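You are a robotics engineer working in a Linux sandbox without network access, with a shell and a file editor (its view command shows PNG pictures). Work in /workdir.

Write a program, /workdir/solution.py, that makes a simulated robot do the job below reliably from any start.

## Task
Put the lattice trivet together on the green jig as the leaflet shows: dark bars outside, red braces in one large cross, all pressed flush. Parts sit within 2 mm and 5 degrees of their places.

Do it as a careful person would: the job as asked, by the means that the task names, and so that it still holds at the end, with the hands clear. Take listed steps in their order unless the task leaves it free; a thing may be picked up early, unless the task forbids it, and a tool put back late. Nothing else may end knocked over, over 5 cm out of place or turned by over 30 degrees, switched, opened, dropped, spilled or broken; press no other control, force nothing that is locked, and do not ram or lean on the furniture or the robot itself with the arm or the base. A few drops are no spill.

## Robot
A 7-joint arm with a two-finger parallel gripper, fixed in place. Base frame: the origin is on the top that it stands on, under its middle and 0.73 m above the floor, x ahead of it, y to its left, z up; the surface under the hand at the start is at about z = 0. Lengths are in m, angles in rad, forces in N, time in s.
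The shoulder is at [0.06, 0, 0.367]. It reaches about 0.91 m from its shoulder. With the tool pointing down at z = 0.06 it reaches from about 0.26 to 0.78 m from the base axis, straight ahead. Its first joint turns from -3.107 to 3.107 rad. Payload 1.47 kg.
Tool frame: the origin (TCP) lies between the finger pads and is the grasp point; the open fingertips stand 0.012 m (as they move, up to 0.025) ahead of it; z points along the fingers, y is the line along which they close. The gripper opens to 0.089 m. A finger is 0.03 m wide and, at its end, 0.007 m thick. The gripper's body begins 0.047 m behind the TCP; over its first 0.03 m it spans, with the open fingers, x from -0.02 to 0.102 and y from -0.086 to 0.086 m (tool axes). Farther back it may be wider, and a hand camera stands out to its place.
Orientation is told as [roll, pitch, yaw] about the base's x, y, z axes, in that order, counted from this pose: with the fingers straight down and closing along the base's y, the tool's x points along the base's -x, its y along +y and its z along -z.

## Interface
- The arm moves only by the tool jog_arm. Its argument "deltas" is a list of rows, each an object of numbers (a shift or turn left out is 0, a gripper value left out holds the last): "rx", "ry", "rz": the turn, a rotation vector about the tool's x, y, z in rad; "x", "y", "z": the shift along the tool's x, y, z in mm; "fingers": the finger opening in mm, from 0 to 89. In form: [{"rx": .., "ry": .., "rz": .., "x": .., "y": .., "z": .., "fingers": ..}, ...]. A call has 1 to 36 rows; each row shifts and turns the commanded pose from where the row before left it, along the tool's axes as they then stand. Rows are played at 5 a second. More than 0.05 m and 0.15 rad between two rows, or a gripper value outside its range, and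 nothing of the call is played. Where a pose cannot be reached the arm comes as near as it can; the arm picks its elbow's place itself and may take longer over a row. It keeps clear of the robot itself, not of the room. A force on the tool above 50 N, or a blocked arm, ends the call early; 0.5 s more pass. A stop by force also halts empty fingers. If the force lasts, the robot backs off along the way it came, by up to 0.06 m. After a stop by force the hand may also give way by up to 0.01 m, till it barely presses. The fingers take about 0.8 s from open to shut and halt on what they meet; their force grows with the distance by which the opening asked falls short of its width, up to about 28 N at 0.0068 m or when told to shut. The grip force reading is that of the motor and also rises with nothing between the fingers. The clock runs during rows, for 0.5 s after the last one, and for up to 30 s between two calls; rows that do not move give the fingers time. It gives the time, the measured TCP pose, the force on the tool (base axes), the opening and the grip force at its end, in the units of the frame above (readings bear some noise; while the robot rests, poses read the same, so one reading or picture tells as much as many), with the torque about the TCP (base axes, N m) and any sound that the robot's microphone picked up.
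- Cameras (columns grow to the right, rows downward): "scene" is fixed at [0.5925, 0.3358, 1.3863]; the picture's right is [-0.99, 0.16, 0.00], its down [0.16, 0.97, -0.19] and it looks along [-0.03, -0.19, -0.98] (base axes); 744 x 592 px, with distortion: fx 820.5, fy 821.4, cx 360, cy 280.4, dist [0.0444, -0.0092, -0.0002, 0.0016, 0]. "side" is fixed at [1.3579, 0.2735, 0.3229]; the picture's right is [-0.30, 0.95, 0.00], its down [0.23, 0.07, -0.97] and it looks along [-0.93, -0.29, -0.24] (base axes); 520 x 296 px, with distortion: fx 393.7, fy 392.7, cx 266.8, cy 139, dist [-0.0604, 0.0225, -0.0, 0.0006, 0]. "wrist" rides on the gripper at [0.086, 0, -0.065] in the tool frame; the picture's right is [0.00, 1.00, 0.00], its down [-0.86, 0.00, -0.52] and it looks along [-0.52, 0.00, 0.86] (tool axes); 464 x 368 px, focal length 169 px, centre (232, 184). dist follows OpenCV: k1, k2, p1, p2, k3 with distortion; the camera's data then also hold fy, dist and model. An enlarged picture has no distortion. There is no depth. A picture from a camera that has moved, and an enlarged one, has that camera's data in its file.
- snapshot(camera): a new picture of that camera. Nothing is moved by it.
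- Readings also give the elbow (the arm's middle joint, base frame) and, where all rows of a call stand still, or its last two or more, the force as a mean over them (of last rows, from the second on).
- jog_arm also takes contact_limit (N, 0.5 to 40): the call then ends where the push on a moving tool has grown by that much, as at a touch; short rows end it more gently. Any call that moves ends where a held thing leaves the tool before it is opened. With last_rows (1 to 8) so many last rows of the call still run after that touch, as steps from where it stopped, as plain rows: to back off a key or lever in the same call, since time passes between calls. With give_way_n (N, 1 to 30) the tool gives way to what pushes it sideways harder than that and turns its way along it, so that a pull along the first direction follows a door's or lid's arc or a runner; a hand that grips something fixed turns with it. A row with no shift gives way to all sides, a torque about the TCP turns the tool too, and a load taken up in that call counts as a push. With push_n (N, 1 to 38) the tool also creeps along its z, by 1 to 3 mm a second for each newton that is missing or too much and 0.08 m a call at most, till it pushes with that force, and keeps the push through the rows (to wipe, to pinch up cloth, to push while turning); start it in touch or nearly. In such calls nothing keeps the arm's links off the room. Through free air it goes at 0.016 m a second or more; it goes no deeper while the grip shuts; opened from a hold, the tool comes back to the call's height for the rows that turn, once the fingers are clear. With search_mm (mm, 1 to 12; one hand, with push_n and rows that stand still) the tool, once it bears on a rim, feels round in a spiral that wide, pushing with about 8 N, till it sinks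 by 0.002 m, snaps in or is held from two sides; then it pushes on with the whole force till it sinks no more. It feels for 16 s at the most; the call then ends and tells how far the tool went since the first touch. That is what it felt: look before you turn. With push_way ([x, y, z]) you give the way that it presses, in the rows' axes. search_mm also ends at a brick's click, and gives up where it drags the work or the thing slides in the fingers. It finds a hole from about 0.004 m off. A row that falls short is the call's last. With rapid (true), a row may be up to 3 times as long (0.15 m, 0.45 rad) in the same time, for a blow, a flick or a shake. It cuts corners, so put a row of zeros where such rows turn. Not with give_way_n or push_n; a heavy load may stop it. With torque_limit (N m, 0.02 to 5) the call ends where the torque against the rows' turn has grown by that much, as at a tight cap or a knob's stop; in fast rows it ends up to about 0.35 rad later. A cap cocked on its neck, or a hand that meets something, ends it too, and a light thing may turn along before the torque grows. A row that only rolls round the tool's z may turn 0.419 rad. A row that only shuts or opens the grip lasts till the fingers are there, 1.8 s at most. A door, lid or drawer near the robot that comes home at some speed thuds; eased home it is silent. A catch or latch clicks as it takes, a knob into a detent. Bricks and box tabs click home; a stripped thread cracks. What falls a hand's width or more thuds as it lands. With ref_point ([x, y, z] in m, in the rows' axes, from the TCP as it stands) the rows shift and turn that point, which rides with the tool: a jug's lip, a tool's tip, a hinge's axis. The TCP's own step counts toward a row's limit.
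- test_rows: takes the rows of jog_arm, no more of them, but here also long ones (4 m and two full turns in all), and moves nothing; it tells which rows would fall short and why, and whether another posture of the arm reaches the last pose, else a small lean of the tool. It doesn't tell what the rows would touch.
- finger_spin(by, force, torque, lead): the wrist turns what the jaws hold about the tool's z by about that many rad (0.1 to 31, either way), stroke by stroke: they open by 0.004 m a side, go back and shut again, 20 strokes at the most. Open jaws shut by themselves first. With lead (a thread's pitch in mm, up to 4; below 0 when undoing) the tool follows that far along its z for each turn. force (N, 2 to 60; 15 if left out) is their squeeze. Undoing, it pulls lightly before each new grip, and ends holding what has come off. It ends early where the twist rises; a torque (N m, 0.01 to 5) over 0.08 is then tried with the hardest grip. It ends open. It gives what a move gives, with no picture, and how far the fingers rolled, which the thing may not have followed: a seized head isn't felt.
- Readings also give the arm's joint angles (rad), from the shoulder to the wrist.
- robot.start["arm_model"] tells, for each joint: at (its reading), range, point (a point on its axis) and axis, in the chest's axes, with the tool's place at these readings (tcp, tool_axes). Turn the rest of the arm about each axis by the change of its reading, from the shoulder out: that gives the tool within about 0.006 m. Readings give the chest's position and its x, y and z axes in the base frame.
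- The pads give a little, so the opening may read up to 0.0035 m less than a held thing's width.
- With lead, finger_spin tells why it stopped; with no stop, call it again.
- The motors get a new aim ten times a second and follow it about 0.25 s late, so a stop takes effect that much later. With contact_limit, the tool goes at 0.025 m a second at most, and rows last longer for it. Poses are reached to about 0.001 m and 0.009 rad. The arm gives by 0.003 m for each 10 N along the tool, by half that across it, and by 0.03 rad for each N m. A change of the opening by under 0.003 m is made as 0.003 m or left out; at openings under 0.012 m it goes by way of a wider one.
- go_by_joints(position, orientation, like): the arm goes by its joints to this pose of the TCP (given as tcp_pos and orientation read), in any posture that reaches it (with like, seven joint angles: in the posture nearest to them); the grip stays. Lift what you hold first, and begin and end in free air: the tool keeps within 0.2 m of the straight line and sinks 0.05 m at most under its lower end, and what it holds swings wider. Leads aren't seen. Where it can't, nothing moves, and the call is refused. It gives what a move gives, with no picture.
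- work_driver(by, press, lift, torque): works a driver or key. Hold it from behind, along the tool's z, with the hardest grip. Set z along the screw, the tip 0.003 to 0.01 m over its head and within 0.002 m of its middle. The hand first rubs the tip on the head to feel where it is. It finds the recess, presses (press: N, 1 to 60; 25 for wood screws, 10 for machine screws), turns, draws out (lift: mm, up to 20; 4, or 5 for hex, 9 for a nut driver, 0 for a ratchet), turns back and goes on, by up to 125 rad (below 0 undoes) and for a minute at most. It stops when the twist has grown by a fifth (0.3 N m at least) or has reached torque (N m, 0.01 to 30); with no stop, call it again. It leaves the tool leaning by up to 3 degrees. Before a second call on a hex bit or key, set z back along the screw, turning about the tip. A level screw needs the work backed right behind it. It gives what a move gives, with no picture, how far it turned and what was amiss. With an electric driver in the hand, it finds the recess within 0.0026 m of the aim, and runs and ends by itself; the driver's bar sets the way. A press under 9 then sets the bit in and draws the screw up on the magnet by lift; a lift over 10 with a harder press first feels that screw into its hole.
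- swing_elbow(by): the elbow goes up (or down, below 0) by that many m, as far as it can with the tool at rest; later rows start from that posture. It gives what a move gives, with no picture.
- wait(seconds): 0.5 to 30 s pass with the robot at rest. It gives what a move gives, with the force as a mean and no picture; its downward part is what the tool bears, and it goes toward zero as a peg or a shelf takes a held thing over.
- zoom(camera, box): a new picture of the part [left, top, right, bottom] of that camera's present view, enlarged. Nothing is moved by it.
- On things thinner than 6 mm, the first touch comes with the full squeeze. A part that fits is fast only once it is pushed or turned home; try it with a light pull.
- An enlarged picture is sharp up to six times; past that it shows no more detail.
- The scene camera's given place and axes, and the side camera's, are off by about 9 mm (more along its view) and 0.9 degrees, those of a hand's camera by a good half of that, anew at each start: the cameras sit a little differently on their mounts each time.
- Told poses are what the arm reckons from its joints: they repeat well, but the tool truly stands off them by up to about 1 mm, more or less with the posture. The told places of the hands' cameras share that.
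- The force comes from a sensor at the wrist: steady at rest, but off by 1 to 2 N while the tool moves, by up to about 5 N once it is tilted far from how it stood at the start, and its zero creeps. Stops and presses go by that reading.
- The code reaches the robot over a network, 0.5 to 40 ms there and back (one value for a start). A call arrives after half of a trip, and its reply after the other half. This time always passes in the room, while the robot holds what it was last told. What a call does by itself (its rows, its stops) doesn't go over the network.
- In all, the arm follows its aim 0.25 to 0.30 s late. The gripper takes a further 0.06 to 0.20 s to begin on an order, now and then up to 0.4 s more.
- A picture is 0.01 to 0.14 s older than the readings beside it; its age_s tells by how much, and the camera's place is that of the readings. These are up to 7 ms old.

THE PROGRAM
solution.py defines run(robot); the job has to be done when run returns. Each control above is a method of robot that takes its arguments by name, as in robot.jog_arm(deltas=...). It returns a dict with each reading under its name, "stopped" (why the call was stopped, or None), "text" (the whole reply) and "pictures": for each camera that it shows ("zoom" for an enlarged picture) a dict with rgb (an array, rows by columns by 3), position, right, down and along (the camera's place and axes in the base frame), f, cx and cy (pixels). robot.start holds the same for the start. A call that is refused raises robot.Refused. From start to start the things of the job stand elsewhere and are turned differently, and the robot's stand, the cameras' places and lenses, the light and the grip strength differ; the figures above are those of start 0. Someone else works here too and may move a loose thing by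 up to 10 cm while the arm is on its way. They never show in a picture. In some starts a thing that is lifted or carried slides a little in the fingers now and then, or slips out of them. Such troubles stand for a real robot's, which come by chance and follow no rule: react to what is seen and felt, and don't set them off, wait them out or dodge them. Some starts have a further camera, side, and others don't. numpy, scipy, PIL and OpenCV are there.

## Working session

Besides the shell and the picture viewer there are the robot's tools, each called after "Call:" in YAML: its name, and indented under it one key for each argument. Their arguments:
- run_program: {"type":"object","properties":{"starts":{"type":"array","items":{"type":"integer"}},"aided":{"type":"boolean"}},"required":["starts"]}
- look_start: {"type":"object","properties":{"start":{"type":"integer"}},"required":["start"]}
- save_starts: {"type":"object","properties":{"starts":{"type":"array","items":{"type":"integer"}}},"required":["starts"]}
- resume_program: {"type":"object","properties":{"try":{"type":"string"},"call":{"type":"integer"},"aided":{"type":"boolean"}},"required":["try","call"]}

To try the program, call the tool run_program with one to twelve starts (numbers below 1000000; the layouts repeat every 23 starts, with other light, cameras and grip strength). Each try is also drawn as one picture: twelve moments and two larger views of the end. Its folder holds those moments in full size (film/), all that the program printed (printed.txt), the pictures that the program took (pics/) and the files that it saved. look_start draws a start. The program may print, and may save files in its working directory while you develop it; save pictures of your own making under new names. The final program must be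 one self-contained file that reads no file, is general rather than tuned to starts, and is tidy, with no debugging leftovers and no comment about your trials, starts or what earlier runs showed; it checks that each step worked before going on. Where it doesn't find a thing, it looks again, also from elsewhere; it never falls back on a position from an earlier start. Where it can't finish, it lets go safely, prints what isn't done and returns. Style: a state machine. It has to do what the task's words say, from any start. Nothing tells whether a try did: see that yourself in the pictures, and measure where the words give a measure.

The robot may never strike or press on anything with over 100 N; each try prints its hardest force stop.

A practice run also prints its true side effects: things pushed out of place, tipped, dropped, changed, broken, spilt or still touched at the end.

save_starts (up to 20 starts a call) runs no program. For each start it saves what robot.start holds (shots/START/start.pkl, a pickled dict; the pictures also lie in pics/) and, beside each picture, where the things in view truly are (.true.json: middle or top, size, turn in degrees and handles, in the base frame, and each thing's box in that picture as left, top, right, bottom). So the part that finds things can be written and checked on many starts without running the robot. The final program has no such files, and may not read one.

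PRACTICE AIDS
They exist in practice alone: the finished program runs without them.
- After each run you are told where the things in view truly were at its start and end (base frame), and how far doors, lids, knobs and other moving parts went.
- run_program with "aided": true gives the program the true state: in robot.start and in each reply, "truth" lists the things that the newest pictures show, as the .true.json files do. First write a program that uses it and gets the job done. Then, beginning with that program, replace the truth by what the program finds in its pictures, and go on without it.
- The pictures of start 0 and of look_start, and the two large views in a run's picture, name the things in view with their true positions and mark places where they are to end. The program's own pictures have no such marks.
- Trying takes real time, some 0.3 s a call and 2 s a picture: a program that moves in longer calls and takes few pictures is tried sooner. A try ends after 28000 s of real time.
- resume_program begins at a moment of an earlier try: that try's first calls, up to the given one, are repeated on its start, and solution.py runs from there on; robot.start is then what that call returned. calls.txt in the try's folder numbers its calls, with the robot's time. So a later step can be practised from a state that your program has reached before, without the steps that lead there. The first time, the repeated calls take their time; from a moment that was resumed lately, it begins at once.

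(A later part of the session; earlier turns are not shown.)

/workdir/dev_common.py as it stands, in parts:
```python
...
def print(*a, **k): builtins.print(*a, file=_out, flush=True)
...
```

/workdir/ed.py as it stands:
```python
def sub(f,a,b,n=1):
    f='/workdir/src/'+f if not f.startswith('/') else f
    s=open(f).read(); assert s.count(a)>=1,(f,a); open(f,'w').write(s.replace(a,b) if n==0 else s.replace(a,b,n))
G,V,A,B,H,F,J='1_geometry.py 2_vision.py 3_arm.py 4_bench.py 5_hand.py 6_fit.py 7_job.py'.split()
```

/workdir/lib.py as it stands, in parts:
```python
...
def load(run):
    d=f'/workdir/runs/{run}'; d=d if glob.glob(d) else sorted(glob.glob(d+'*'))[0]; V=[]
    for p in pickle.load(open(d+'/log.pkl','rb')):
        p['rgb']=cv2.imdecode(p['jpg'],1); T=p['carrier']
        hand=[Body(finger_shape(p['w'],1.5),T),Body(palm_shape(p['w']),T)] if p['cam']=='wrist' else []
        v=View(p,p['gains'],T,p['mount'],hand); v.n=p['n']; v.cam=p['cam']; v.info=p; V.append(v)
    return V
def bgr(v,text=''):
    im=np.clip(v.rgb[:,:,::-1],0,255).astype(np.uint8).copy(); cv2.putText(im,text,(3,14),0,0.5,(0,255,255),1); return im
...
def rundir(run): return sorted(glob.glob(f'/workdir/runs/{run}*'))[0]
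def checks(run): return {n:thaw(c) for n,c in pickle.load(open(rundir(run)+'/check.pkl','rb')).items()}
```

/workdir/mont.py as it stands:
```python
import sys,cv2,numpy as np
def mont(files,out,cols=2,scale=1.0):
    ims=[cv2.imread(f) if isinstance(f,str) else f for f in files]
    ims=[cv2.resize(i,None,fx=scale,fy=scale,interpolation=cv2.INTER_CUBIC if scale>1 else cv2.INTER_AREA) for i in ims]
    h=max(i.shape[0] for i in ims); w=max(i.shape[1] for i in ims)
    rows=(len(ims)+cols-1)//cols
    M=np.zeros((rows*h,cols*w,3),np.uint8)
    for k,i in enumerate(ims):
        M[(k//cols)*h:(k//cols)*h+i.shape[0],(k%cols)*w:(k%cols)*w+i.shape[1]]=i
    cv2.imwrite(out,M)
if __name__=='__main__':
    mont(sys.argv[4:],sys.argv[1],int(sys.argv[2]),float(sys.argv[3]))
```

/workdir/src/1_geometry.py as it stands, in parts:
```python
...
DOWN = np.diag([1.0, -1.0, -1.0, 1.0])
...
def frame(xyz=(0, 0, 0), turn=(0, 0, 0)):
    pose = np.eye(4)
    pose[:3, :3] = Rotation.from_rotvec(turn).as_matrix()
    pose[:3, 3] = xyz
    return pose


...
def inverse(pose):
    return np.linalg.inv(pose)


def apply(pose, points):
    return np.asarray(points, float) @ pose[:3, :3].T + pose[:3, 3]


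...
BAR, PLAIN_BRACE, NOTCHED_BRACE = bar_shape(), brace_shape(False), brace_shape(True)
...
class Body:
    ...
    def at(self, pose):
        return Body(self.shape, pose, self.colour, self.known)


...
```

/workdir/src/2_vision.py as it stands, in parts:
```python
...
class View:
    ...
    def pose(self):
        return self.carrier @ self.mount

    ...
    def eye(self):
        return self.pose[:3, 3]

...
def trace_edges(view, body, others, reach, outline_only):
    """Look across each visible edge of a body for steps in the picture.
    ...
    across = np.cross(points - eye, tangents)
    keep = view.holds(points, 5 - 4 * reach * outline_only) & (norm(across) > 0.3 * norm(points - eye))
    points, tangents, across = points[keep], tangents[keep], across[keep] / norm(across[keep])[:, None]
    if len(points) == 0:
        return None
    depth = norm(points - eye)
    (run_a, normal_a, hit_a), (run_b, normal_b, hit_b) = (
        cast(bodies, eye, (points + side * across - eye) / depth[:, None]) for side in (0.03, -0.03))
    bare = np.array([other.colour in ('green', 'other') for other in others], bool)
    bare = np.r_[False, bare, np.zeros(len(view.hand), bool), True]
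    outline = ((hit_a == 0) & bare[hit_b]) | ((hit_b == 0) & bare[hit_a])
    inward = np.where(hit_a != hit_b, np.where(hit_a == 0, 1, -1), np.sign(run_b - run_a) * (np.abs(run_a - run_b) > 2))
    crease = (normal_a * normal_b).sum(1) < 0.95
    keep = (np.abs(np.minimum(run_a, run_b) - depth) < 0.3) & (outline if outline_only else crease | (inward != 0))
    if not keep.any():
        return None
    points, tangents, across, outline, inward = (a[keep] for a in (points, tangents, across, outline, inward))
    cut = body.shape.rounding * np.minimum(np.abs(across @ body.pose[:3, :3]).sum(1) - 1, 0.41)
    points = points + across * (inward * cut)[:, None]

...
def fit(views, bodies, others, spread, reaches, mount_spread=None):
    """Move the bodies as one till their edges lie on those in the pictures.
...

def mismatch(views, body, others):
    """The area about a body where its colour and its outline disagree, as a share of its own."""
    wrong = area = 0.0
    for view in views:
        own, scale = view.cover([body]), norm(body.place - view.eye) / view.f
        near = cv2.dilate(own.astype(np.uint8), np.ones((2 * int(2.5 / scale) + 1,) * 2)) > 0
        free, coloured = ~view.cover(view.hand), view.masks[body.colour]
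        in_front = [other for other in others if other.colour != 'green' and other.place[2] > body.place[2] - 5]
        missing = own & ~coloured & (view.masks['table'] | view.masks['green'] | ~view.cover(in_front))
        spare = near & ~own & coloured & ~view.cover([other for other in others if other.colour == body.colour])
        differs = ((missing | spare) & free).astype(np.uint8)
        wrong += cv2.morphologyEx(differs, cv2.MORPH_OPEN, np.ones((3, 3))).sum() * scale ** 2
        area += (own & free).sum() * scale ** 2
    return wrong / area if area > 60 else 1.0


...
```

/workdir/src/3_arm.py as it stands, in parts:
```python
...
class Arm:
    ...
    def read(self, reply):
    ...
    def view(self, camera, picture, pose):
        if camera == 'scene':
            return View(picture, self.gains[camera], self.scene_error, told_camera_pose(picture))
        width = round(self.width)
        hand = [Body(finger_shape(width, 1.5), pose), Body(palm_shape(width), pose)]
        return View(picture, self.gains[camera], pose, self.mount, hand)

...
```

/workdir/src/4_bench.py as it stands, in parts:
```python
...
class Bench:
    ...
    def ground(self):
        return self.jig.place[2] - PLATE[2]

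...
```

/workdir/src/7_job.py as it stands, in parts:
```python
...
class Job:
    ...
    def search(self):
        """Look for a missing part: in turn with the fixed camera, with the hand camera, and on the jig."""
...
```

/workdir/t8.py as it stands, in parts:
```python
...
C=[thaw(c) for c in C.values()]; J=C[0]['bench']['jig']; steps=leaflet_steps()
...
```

View /workdir/pics/a.png

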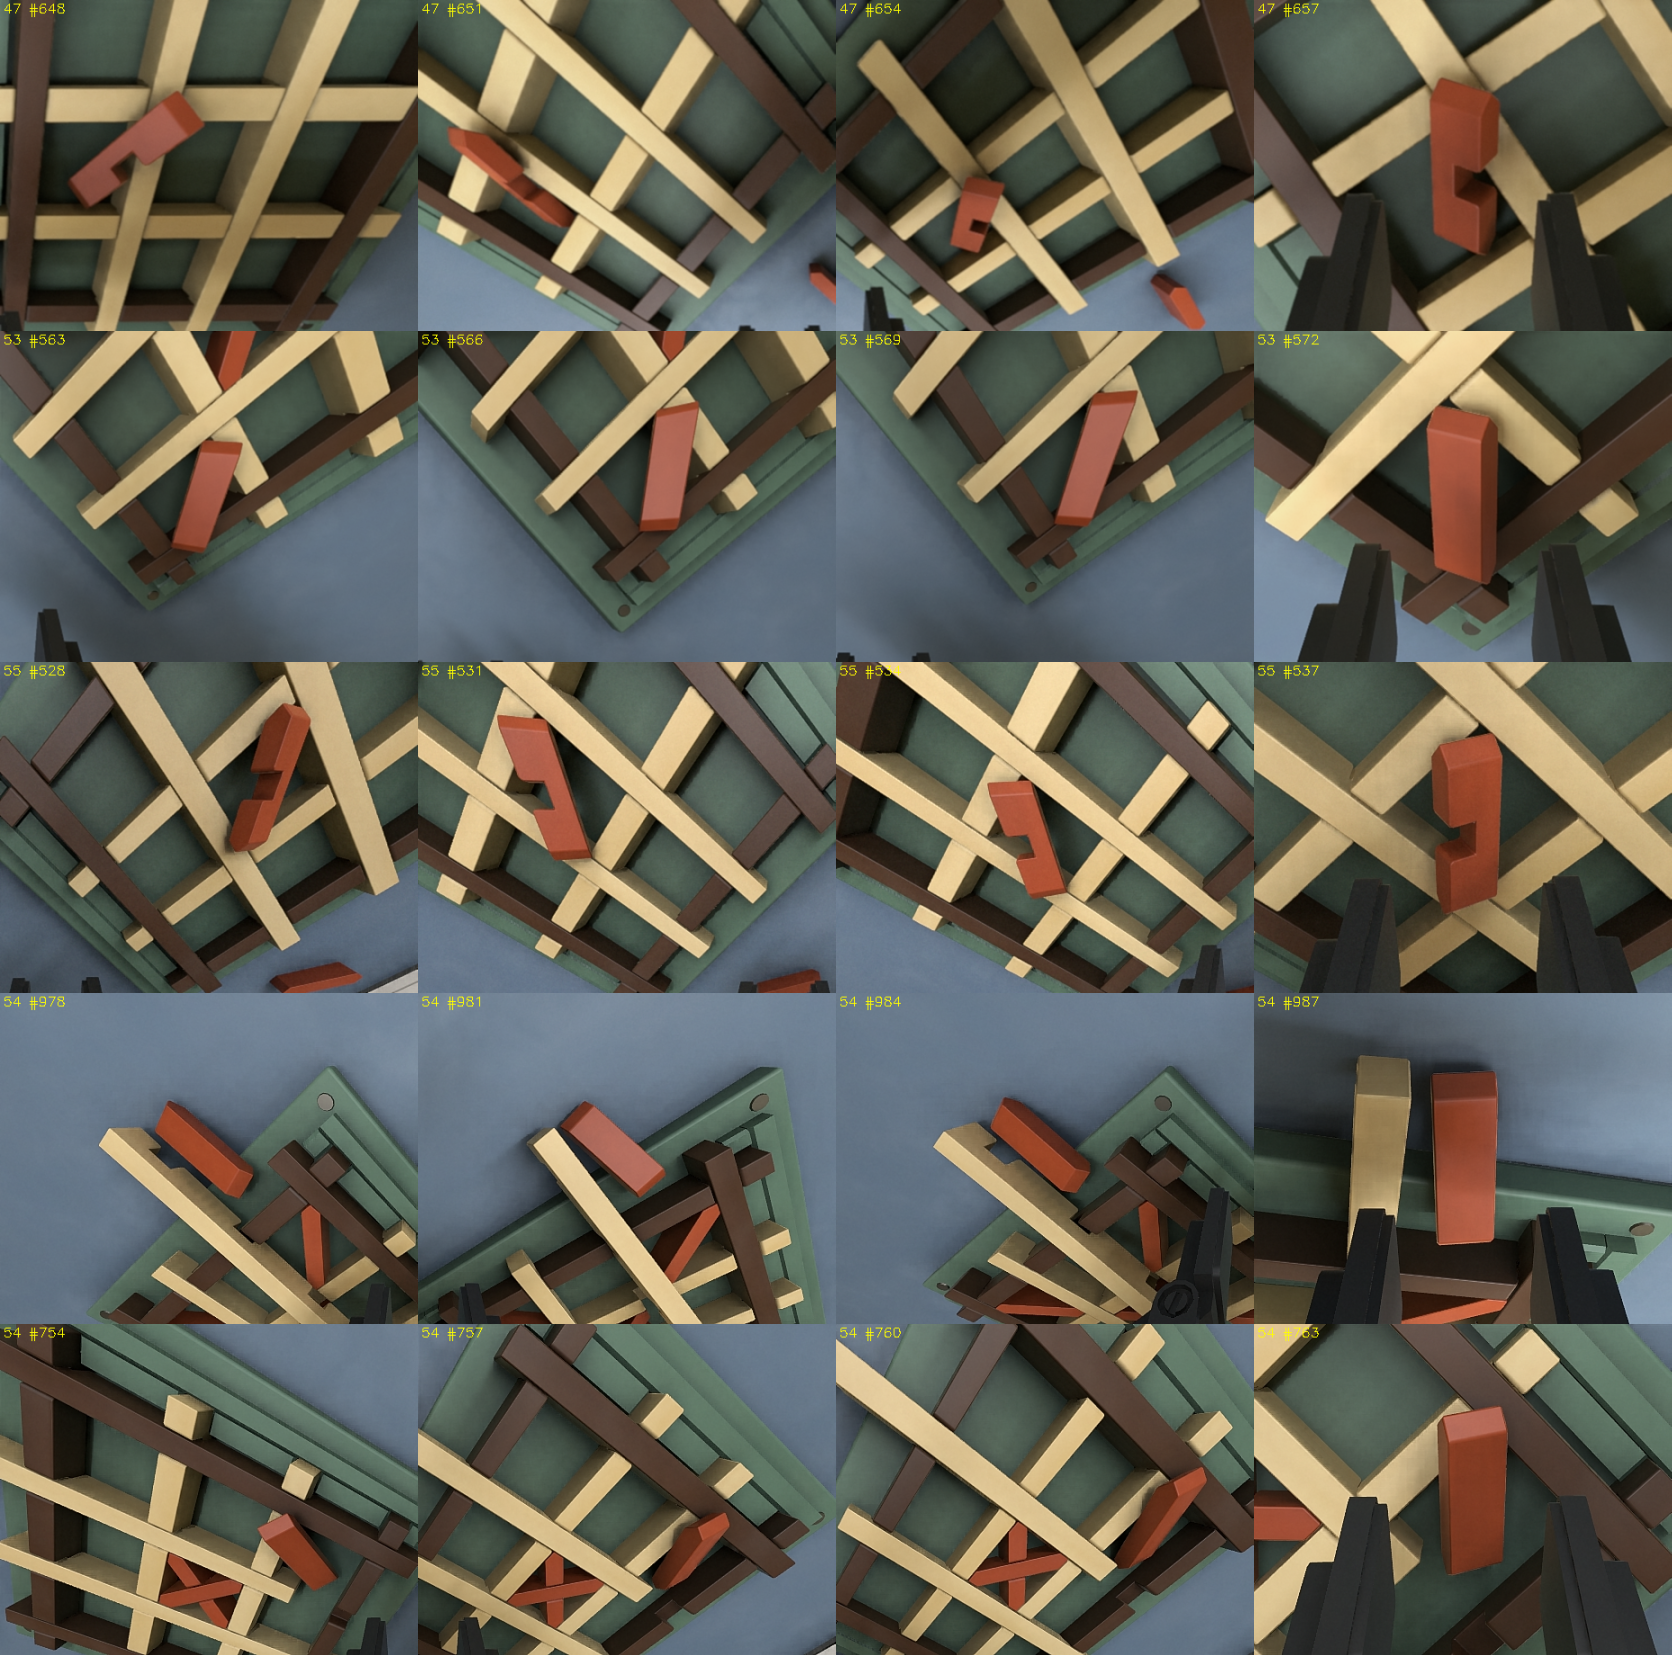

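```bash
cd /workdir && cp -r src src_bak4 && python3 - <<'E'
from ed import *
sub(V,"""    bare = np.array([other.colour in ('green', 'other') for other in others], bool)
    bare = np.r_[False, bare, np.zeros(len(view.hand), bool), True]
    outline = ((hit_a == 0) & bare[hit_b]) | ((hit_b == 0) & bare[hit_a])
""","""    unlike = [other.colour == 'green' or body.colour == 'red' != other.colour for other in others]
    unlike = np.array([False] + unlike + [False] * len(view.hand) + [True])
    outline = ((hit_a == 0) & unlike[hit_b]) | ((hit_b == 0) & unlike[hit_a])
""")
sub(V,'''def mismatch(views''','''def ends_show(views, part, others):
    """Whether a part's end edges are where they should be, as far as they stand against a plain ground."""
    found = []
    for traced in filter(None, (trace_edges(view, part, others, 1.0, True) for view in views)):
        points, across, _, _, strength = traced
        at_end = np.abs(apply(inverse(part.pose), points)[:, 0]) > part.shape.size[0] / 2 - 5
        found += list(strength[at_end & (np.abs(across @ part.pose[:3, 0]) > 0.3), 0] > 0)
    print('    ends', sum(found), len(found))  # DEV
    return len(found) < 3 or np.mean(found) > 0.3


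def mismatch(views''')
E
cat > t12.py <<'E'
exec(open('lib.py').read())
import re,io,contextlib
def ends(views,part,others):
    b=io.StringIO()
    with contextlib.redirect_stdout(b): ends_show(views,part,others)
    return '/'.join(b.getvalue().split()[1:])
for run in sys.argv[1:]:
    V=load(run); C=checks(run); byn={v.n:v for v in V}
    last=0; ck=None
    for l in open(rundir(run)+'/log.txt'):
        m=re.match(r'   #(\d+) (jog|go_)',l)
        if m: last=int(m.group(1))
        if l.startswith('CHECKPOINT'): ck=C[int(l.split()[1])]
        if l.startswith('STATE'): st=l.split()[1:]
        if l.startswith('    held'):
            views=[]; n=last+1
            while n in byn: views.append(byn[n]); n+=1
            if not views or views[0].info['w']!=12: continue
            pos=np.array(re.search(r'\[(.*?)\]',l).group(1).split(),float)
            if abs(pos[0])>12: continue
            others=[ck['bench']['jig']]+ck['bench']['placed']
            best=None
            for flip in (np.eye(4),DOWN):
                p=Body(BAR,views[0].carrier@frame(pos)@flip,'dark')
                s=fit(views,[p],others,(1,0.5,1,0.002,0.03,0.004),(2,1.2,0.8))
                if best is None or s>best[0]: best=(s,p)
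            s,p=best
            print(run,last,st,round(s,2),[ends(views,p.at(p.pose@frame((d,0,0))),others) for d in (0,-1,1,-3,3,-6,6,-15,15)])
E
python3 t12.py 020_start54 017_start25 017_start29
```

```text
020_start54 51 ['take', '0'] 0.97 ['8/8', '8/8', '8/8', '4/8', '4/8', '0/4', '0/8', '1/8', '0/4']
020_start54 55 ['insert', '0'] 0.94 ['6/8', '6/8', '6/8', '2/8', '6/8', '0/4', '0/8', '10/12', '0/4']
020_start54 96 ['take', '1'] 0.84 ['8/8', '8/8', '8/8', '4/8', '4/8', '0/4', '0/8', '0/8', '0/4']
020_start54 100 ['insert', '1'] 0.93 ['8/8', '8/8', '8/8', '4/8', '8/8', '0/4', '0/8', '6/12', '0/4']
020_start54 130 ['take', '2'] 0.93 ['8/8', '8/8', '8/8', '4/4', '4/8', '0/4', '0/8', '0/8', '0/4']
020_start54 134 ['insert', '2'] 0.95 ['8/8', '8/8', '8/8', '4/8', '4/8', '0/4', '0/8', '7/12', '0/4']
020_start54 162 ['take', '3'] 0.94 ['7/7', '7/7', '7/7', '3/3', '3/7', '0/3', '0/7', '1/8', '0/4']
020_start54 166 ['insert', '3'] 0.96 ['8/8', '8/8', '8/8', '4/8', '6/8', '0/4', '0/8', '7/12', '0/4']
020_start54 184 ['take', '4'] 0.97 ['8/8', '8/8', '8/8', '4/4', '4/8', '0/4', '0/8', '0/8', '0/4']
020_start54 220 ['take', '4'] 1.0 ['8/8', '8/8', '8/8', '4/8', '4/8', '0/4', '0/8', '0/8', '0/4']
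020_start54 224 ['set_down', '4'] 1.0 ['8/8', '8/8', '8/8', '4/8', '4/8', '0/4', '0/8', '0/8', '0/4']
020_start54 246 ['take', '4'] 1.0 ['8/8', '8/8', '8/8', '4/8', '4/8', '0/4', '0/8', '0/8', '0/4']
020_start54 250 ['insert', '4'] 0.98 ['8/8', '8/8', '8/8', '4/8', '4/8', '0/4', '1/8', '0/4', '0/4']
020_start54 318 ['take', '5'] 0.99 ['8/8', '8/8', '8/8', '4/8', '4/8', '0/4', '0/8', '0/8', '0/4']
020_start54 322 ['insert', '5'] 0.87 ['8/8', '8/8', '8/8', '4/8', '3/8', '0/4', '3/8', '0/4', '0/4']
020_start54 340 ['take', '6'] 1.0 ['8/8', '8/8', '8/8', '4/4', '4/8', '0/4', '0/8', '0/8', '0/4']
020_start54 363 ['take', '6'] 0.98 ['8/8', '8/8', '8/8', '4/8', '4/8', '0/4', '0/8', '2/7', '0/4']
020_start54 367 ['set_down', '6'] 0.9 ['8/8', '8/8', '8/8', '4/4', '3/8', '0/4', '0/8', '0/8', '0/4']
020_start54 384 ['take', '6'] 1.0 ['8/8', '8/8', '8/8', '4/8', '4/8', '0/4', '0/8', '0/8', '0/4']
020_start54 388 ['insert', '6'] 1.0 ['8/8', '8/8', '8/8', '4/8', '4/8', '0/4', '3/8', '0/4', '0/4']
020_start54 411 ['take', '7'] 0.63 ['2/8', '1/8', '2/8', '1/8', '3/8', '0/4', '3/8', '0/8', '0/4']
020_start54 415 ['insert', '7'] 0.73 ['0/8', '0/8', '0/8', '0/8', '0/8', '0/4', '0/8', '0/4', '1/4']
020_start54 452 ['set_down', '7'] 0.64 ['2/8', '1/8', '2/8', '1/8', '3/8', '0/8', '2/8', '0/4', '0/4']
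020_start54 466 ['take', '7'] 0.69 ['0/8', '0/4', '0/8', '0/4', '0/8', '0/4', '1/8', '0/8', '1/4']
020_start54 470 ['insert', '7'] 0.71 ['0/8', '0/8', '0/8', '0/4', '0/8', '0/4', '0/8', '0/4', '1/4']
020_start54 507 ['set_down', '7'] 0.69 ['2/8', '1/8', '2/8', '1/8', '2/8', '0/4', '1/8', '0/8', '0/4']
020_start54 521 ['take', '7'] 0.63 ['0/8', '0/8', '0/8', '0/4', '0/8', '0/4', '0/8', '0/8', '2/4']
020_start54 525 ['insert', '7'] 0.76 ['1/8', '1/8', '1/8', '1/4', '1/8', '0/4', '0/8', '0/4', '1/4']
020_start54 562 ['set_down', '7'] 0.62 ['3/8', '3/8', '2/8', '2/4', '2/8', '1/4', '1/8', '0/8', '0/4']
020_start54 576 ['take', '7'] 0.67 ['0/8', '0/8', '0/8', '0/4', '0/8', '0/4', '0/8', '0/8', '2/4']
020_start54 580 ['insert', '7'] 0.75 ['0/8', '0/8', '0/8', '0/4', '0/8', '0/4', '0/8', '0/4', '0/4']
020_start54 617 ['set_down', '7'] 0.64 ['3/8', '3/8', '2/8', '2/4', '2/8', '1/4', '1/8', '0/8', '0/4']
020_start54 631 ['take', '7'] 0.67 ['0/8', '0/8', '0/8', '0/4', '0/8', '0/4', '0/8', '0/8', '2/4']
020_start54 635 ['insert', '7'] 0.77 ['1/8', '1/8', '1/8', '1/4', '1/8', '0/4', '0/8', '0/4', '1/4']
017_start25 51 ['take', '0'] 0.86 ['8/8', '8/8', '8/8', '4/8', '4/8', '0/8', '0/8', '0/4', '1/4']
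017_start25 55 ['insert', '0'] 0.81 ['12/12', '12/12', '11/12', '4/12', '3/12', '1/12', '0/8', '0/4', '0/4']
017_start25 83 ['take', '1'] 0.89 ['5/8', '5/8', '5/8', '1/8', '1/8', '2/8', '0/8', '2/4', '0/4']
017_start25 88 ['insert', '1'] 0.86 ['12/12', '12/12', '12/12', '4/12', '4/12', '0/12', '0/8', '0/4', '0/4']
017_start25 118 ['take', '2'] 0.93 ['8/8', '8/8', '8/8', '4/8', '4/8', '0/8', '0/8', '0/4', '0/4']
017_start25 122 ['insert', '2'] 0.88 ['9/12', '9/12', '10/12', '3/12', '3/12', '0/12', '0/8', '0/4', '0/4']
017_start25 150 ['take', '3'] 0.94 ['8/8', '8/8', '8/8', '4/8', '4/8', '0/4', '0/8', '0/4', '0/4']
017_start25 154 ['insert', '3'] 0.94 ['12/12', '12/12', '12/12', '4/12', '4/12', '0/4', '0/8', '0/4', '0/4']
017_start25 172 ['take', '4'] 1.0 ['8/8', '8/8', '8/8', '4/8', '4/8', '0/8', '0/8', '0/4', '0/4']
017_start25 176 ['insert', '4'] 0.93 ['12/12', '12/12', '12/12', '4/12', '5/12', '0/4', '4/8', '0/4', '0/4']
017_start25 228 ['take', '5'] 1.0 ['8/8', '8/8', '8/8', '4/8', '4/8', '0/8', '0/8', '0/4', '1/4']
017_start25 232 ['insert', '5'] 0.96 ['12/12', '12/12', '12/12', '4/12', '4/12', '0/12', '0/8', '3/4', '0/4']
017_start25 265 ['take', '6'] 0.98 ['8/8', '8/8', '8/8', '4/8', '4/8', '0/8', '0/8', '0/4', '0/4']
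017_start25 269 ['insert', '6'] 1.0 ['12/12', '12/12', '12/12', '4/12', '4/12', '0/12', '0/8', '0/4', '0/4']
017_start25 366 ['take', '7'] 0.99 ['8/8', '8/8', '8/8', '4/8', '4/8', '0/8', '0/8', '0/4', '0/4']
017_start25 370 ['insert', '7'] 1.0 ['12/12', '12/12', '12/12', '4/12', '4/12', '0/12', '0/8', '0/4', '0/4']
017_start29 51 ['take', '0'] 0.9 ['8/8', '8/8', '8/8', '4/8', '4/8', '0/4', '0/8', '4/8', '0/4']
017_start29 55 ['insert', '0'] 0.85 ['12/12', '12/12', '12/12', '4/12', '4/12', '0/4', '0/8', '2/12', '0/4']
017_start29 90 ['take', '1'] 0.88 ['8/8', '8/8', '8/8', '4/8', '4/8', '0/4', '0/8', '0/8', '0/4']
017_start29 95 ['insert', '1'] 0.86 ['12/12', '12/12', '12/12', '4/12', '4/12', '0/4', '0/8', '2/12', '0/4']
017_start29 123 ['take', '2'] 0.89 ['8/8', '8/8', '8/8', '4/8', '4/8', '0/4', '0/8', '0/8', '2/4']
017_start29 127 ['insert', '2'] 0.91 ['12/12', '12/12', '12/12', '4/12', '4/12', '0/4', '0/8', '0/12', '0/4']
017_start29 201 ['take', '3'] 0.94 ['8/8', '8/8', '8/8', '4/8', '4/8', '0/4', '0/8', '0/8', '0/4']
017_start29 205 ['insert', '3'] 0.94 ['12/12', '12/12', '12/12', '4/12', '4/12', '0/4', '0/8', '0/12', '0/4']
017_start29 229 ['take', '4'] 1.0 ['8/8', '8/8', '8/8', '4/8', '4/8', '0/4', '0/8', '0/8', '0/4']
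017_start29 233 ['insert', '4'] 0.98 ['12/12', '12/12', '12/12', '4/12', '4/12', '0/4', '0/8', '0/4', '0/4']
017_start29 269 ['take', '5'] 1.0 ['8/8', '8/8', '8/8', '4/8', '4/8', '0/4', '0/8', '0/8', '0/4']
017_start29 273 ['insert', '5'] 0.97 ['12/12', '12/12', '12/12', '4/12', '4/12', '0/4', '4/8', '0/4', '0/4']
017_start29 291 ['take', '6'] 1.0 ['8/8', '8/8', '8/8', '4/8', '4/8', '0/4', '0/8', '0/8', '0/4']
017_start29 295 ['insert', '6'] 0.99 ['12/12', '12/12', '12/12', '4/12', '4/12', '0/4', '4/8', '0/4', '0/4']
017_start29 313 ['take', '7'] 1.0 ['8/8', '8/8', '8/8', '4/8', '4/8', '0/4', '0/8', '0/8', '0/4']
017_start29 317 ['insert', '7'] 1.0 ['12/12', '12/12', '12/12', '4/12', '4/12', '0/4', '4/8', '0/4', '0/4']
```

```bash
cd /workdir && awk '/#302 /,/#375 /' runs/020_start51/log.txt | grep -vE "^   #|CHECKP" | cut -c1-170 | head -50; python3 - <<'E'
exec(open('lib.py').read())
V=load('020_start51')
sel=[v for v in V if 302<v.n<375][:20]
mont([bgr(v,f'#{v.n}') for v in sel],'pics/a.png',5,0.7)
E
```

```text
INJECT 1 22
Setback: injected.
STATE recover 4
STATE choose 4
STATE rescue 4
    stray 15 481.68960000000004
STATE survey 4
STATE choose 4
STATE inspect 4
    refit red 0.91 0.0 [ 0.707 -0.499 -0.029]
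    id dark [ 293.3 -564.9    5. ] [0.149 0.272 0.018 0.172]
STATE choose 4
STATE take 4
    grasp [613.955  -1.176  33.557   1.191   0.     -0.   ] 24 [-3.     0.    25.425]
    refit dark 1.0 0.0 [-0.135  0.232  0.238]
    held same  1.0 1.0 0.24 [-4.215  0.018 24.687] d [ 0.178  0.018 -0.024] [ 0.01  -2.706 -4.566]
STATE insert 4
    held same  1.0 1.0 0.16 [-4.263  0.003 24.663] d [-0.023 -0.022 -0.038] [-0.03  -1.97   1.083]
    lattice 0.93 [-0.113 -0.488  0.081] [-0.015 -0.317 -0.006]
    err [  0.081  -0.038 -19.545] [ 1.555  3.958 -0.169] release 0.0
    above 0.14494898792373334 [0.138 0.058] [-0.129 -0.013]
STATE press 4
    proud 12 -0.09982706801950769
STATE choose 5
STATE inspect 5
    id dark [ 264.2 -747.5    6. ] [0.349 0.411 0.326 0.442]
    id dark [ 262.6 -747.5    5.8] [0.315 0.384 0.294 0.362]
STATE choose 5
STATE rescue 5
    stray 7565 481.68960000000004
    id dark [ 239.7 -735.6    9.4] [0.128 0.107 0.012 0.168]
    stray at [ 241.714 -732.323   17.832] 0.010344873952397868 [ 239.426 -736.124    8.425] [ 0.001 -0.022 -1.   ] 0.012175844329317394
    off 296.2403443628701
STATE take 5
    grasp [709.844  -1.429  35.57   -2.111  -0.001   0.001] 24 [86.    0.   27.06]
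    refit dark 0.95 0.002 [0.492 0.323 0.245]
    held same  1.0 1.0 -0.09 [-86.547   0.396  27.022] d [ 0.203  0.396 -0.122] [ 0.067  0.183 -4.475]
STATE set_down 5
    held same  1.0 1.0 0.44 [-86.93    0.368  27.356] d [-0.254 -0.034  0.218] [ 0.041 -2.297  1.018]
    down 0.2869119297907474
STATE choose 5
STATE inspect 5
    id dark [ 128.8 -484.7    5.6] [0.135 0.174 0.011 0.227]
STATE choose 5
STATE take 5
    grasp [492.235  -1.434  33.586  -0.003   0.      0.   ] 24 [ 3.     0.    25.427]
    refit dark 1.0 0.0 [-0.134 -0.33   0.078]
    held same  1.0 1.0 0.33 [-3.116  0.093 26.286] d [0.266 0.093 0.011] [ 0.023 -3.239 -3.567]
STATE insert 5
INJECT 10 17
```

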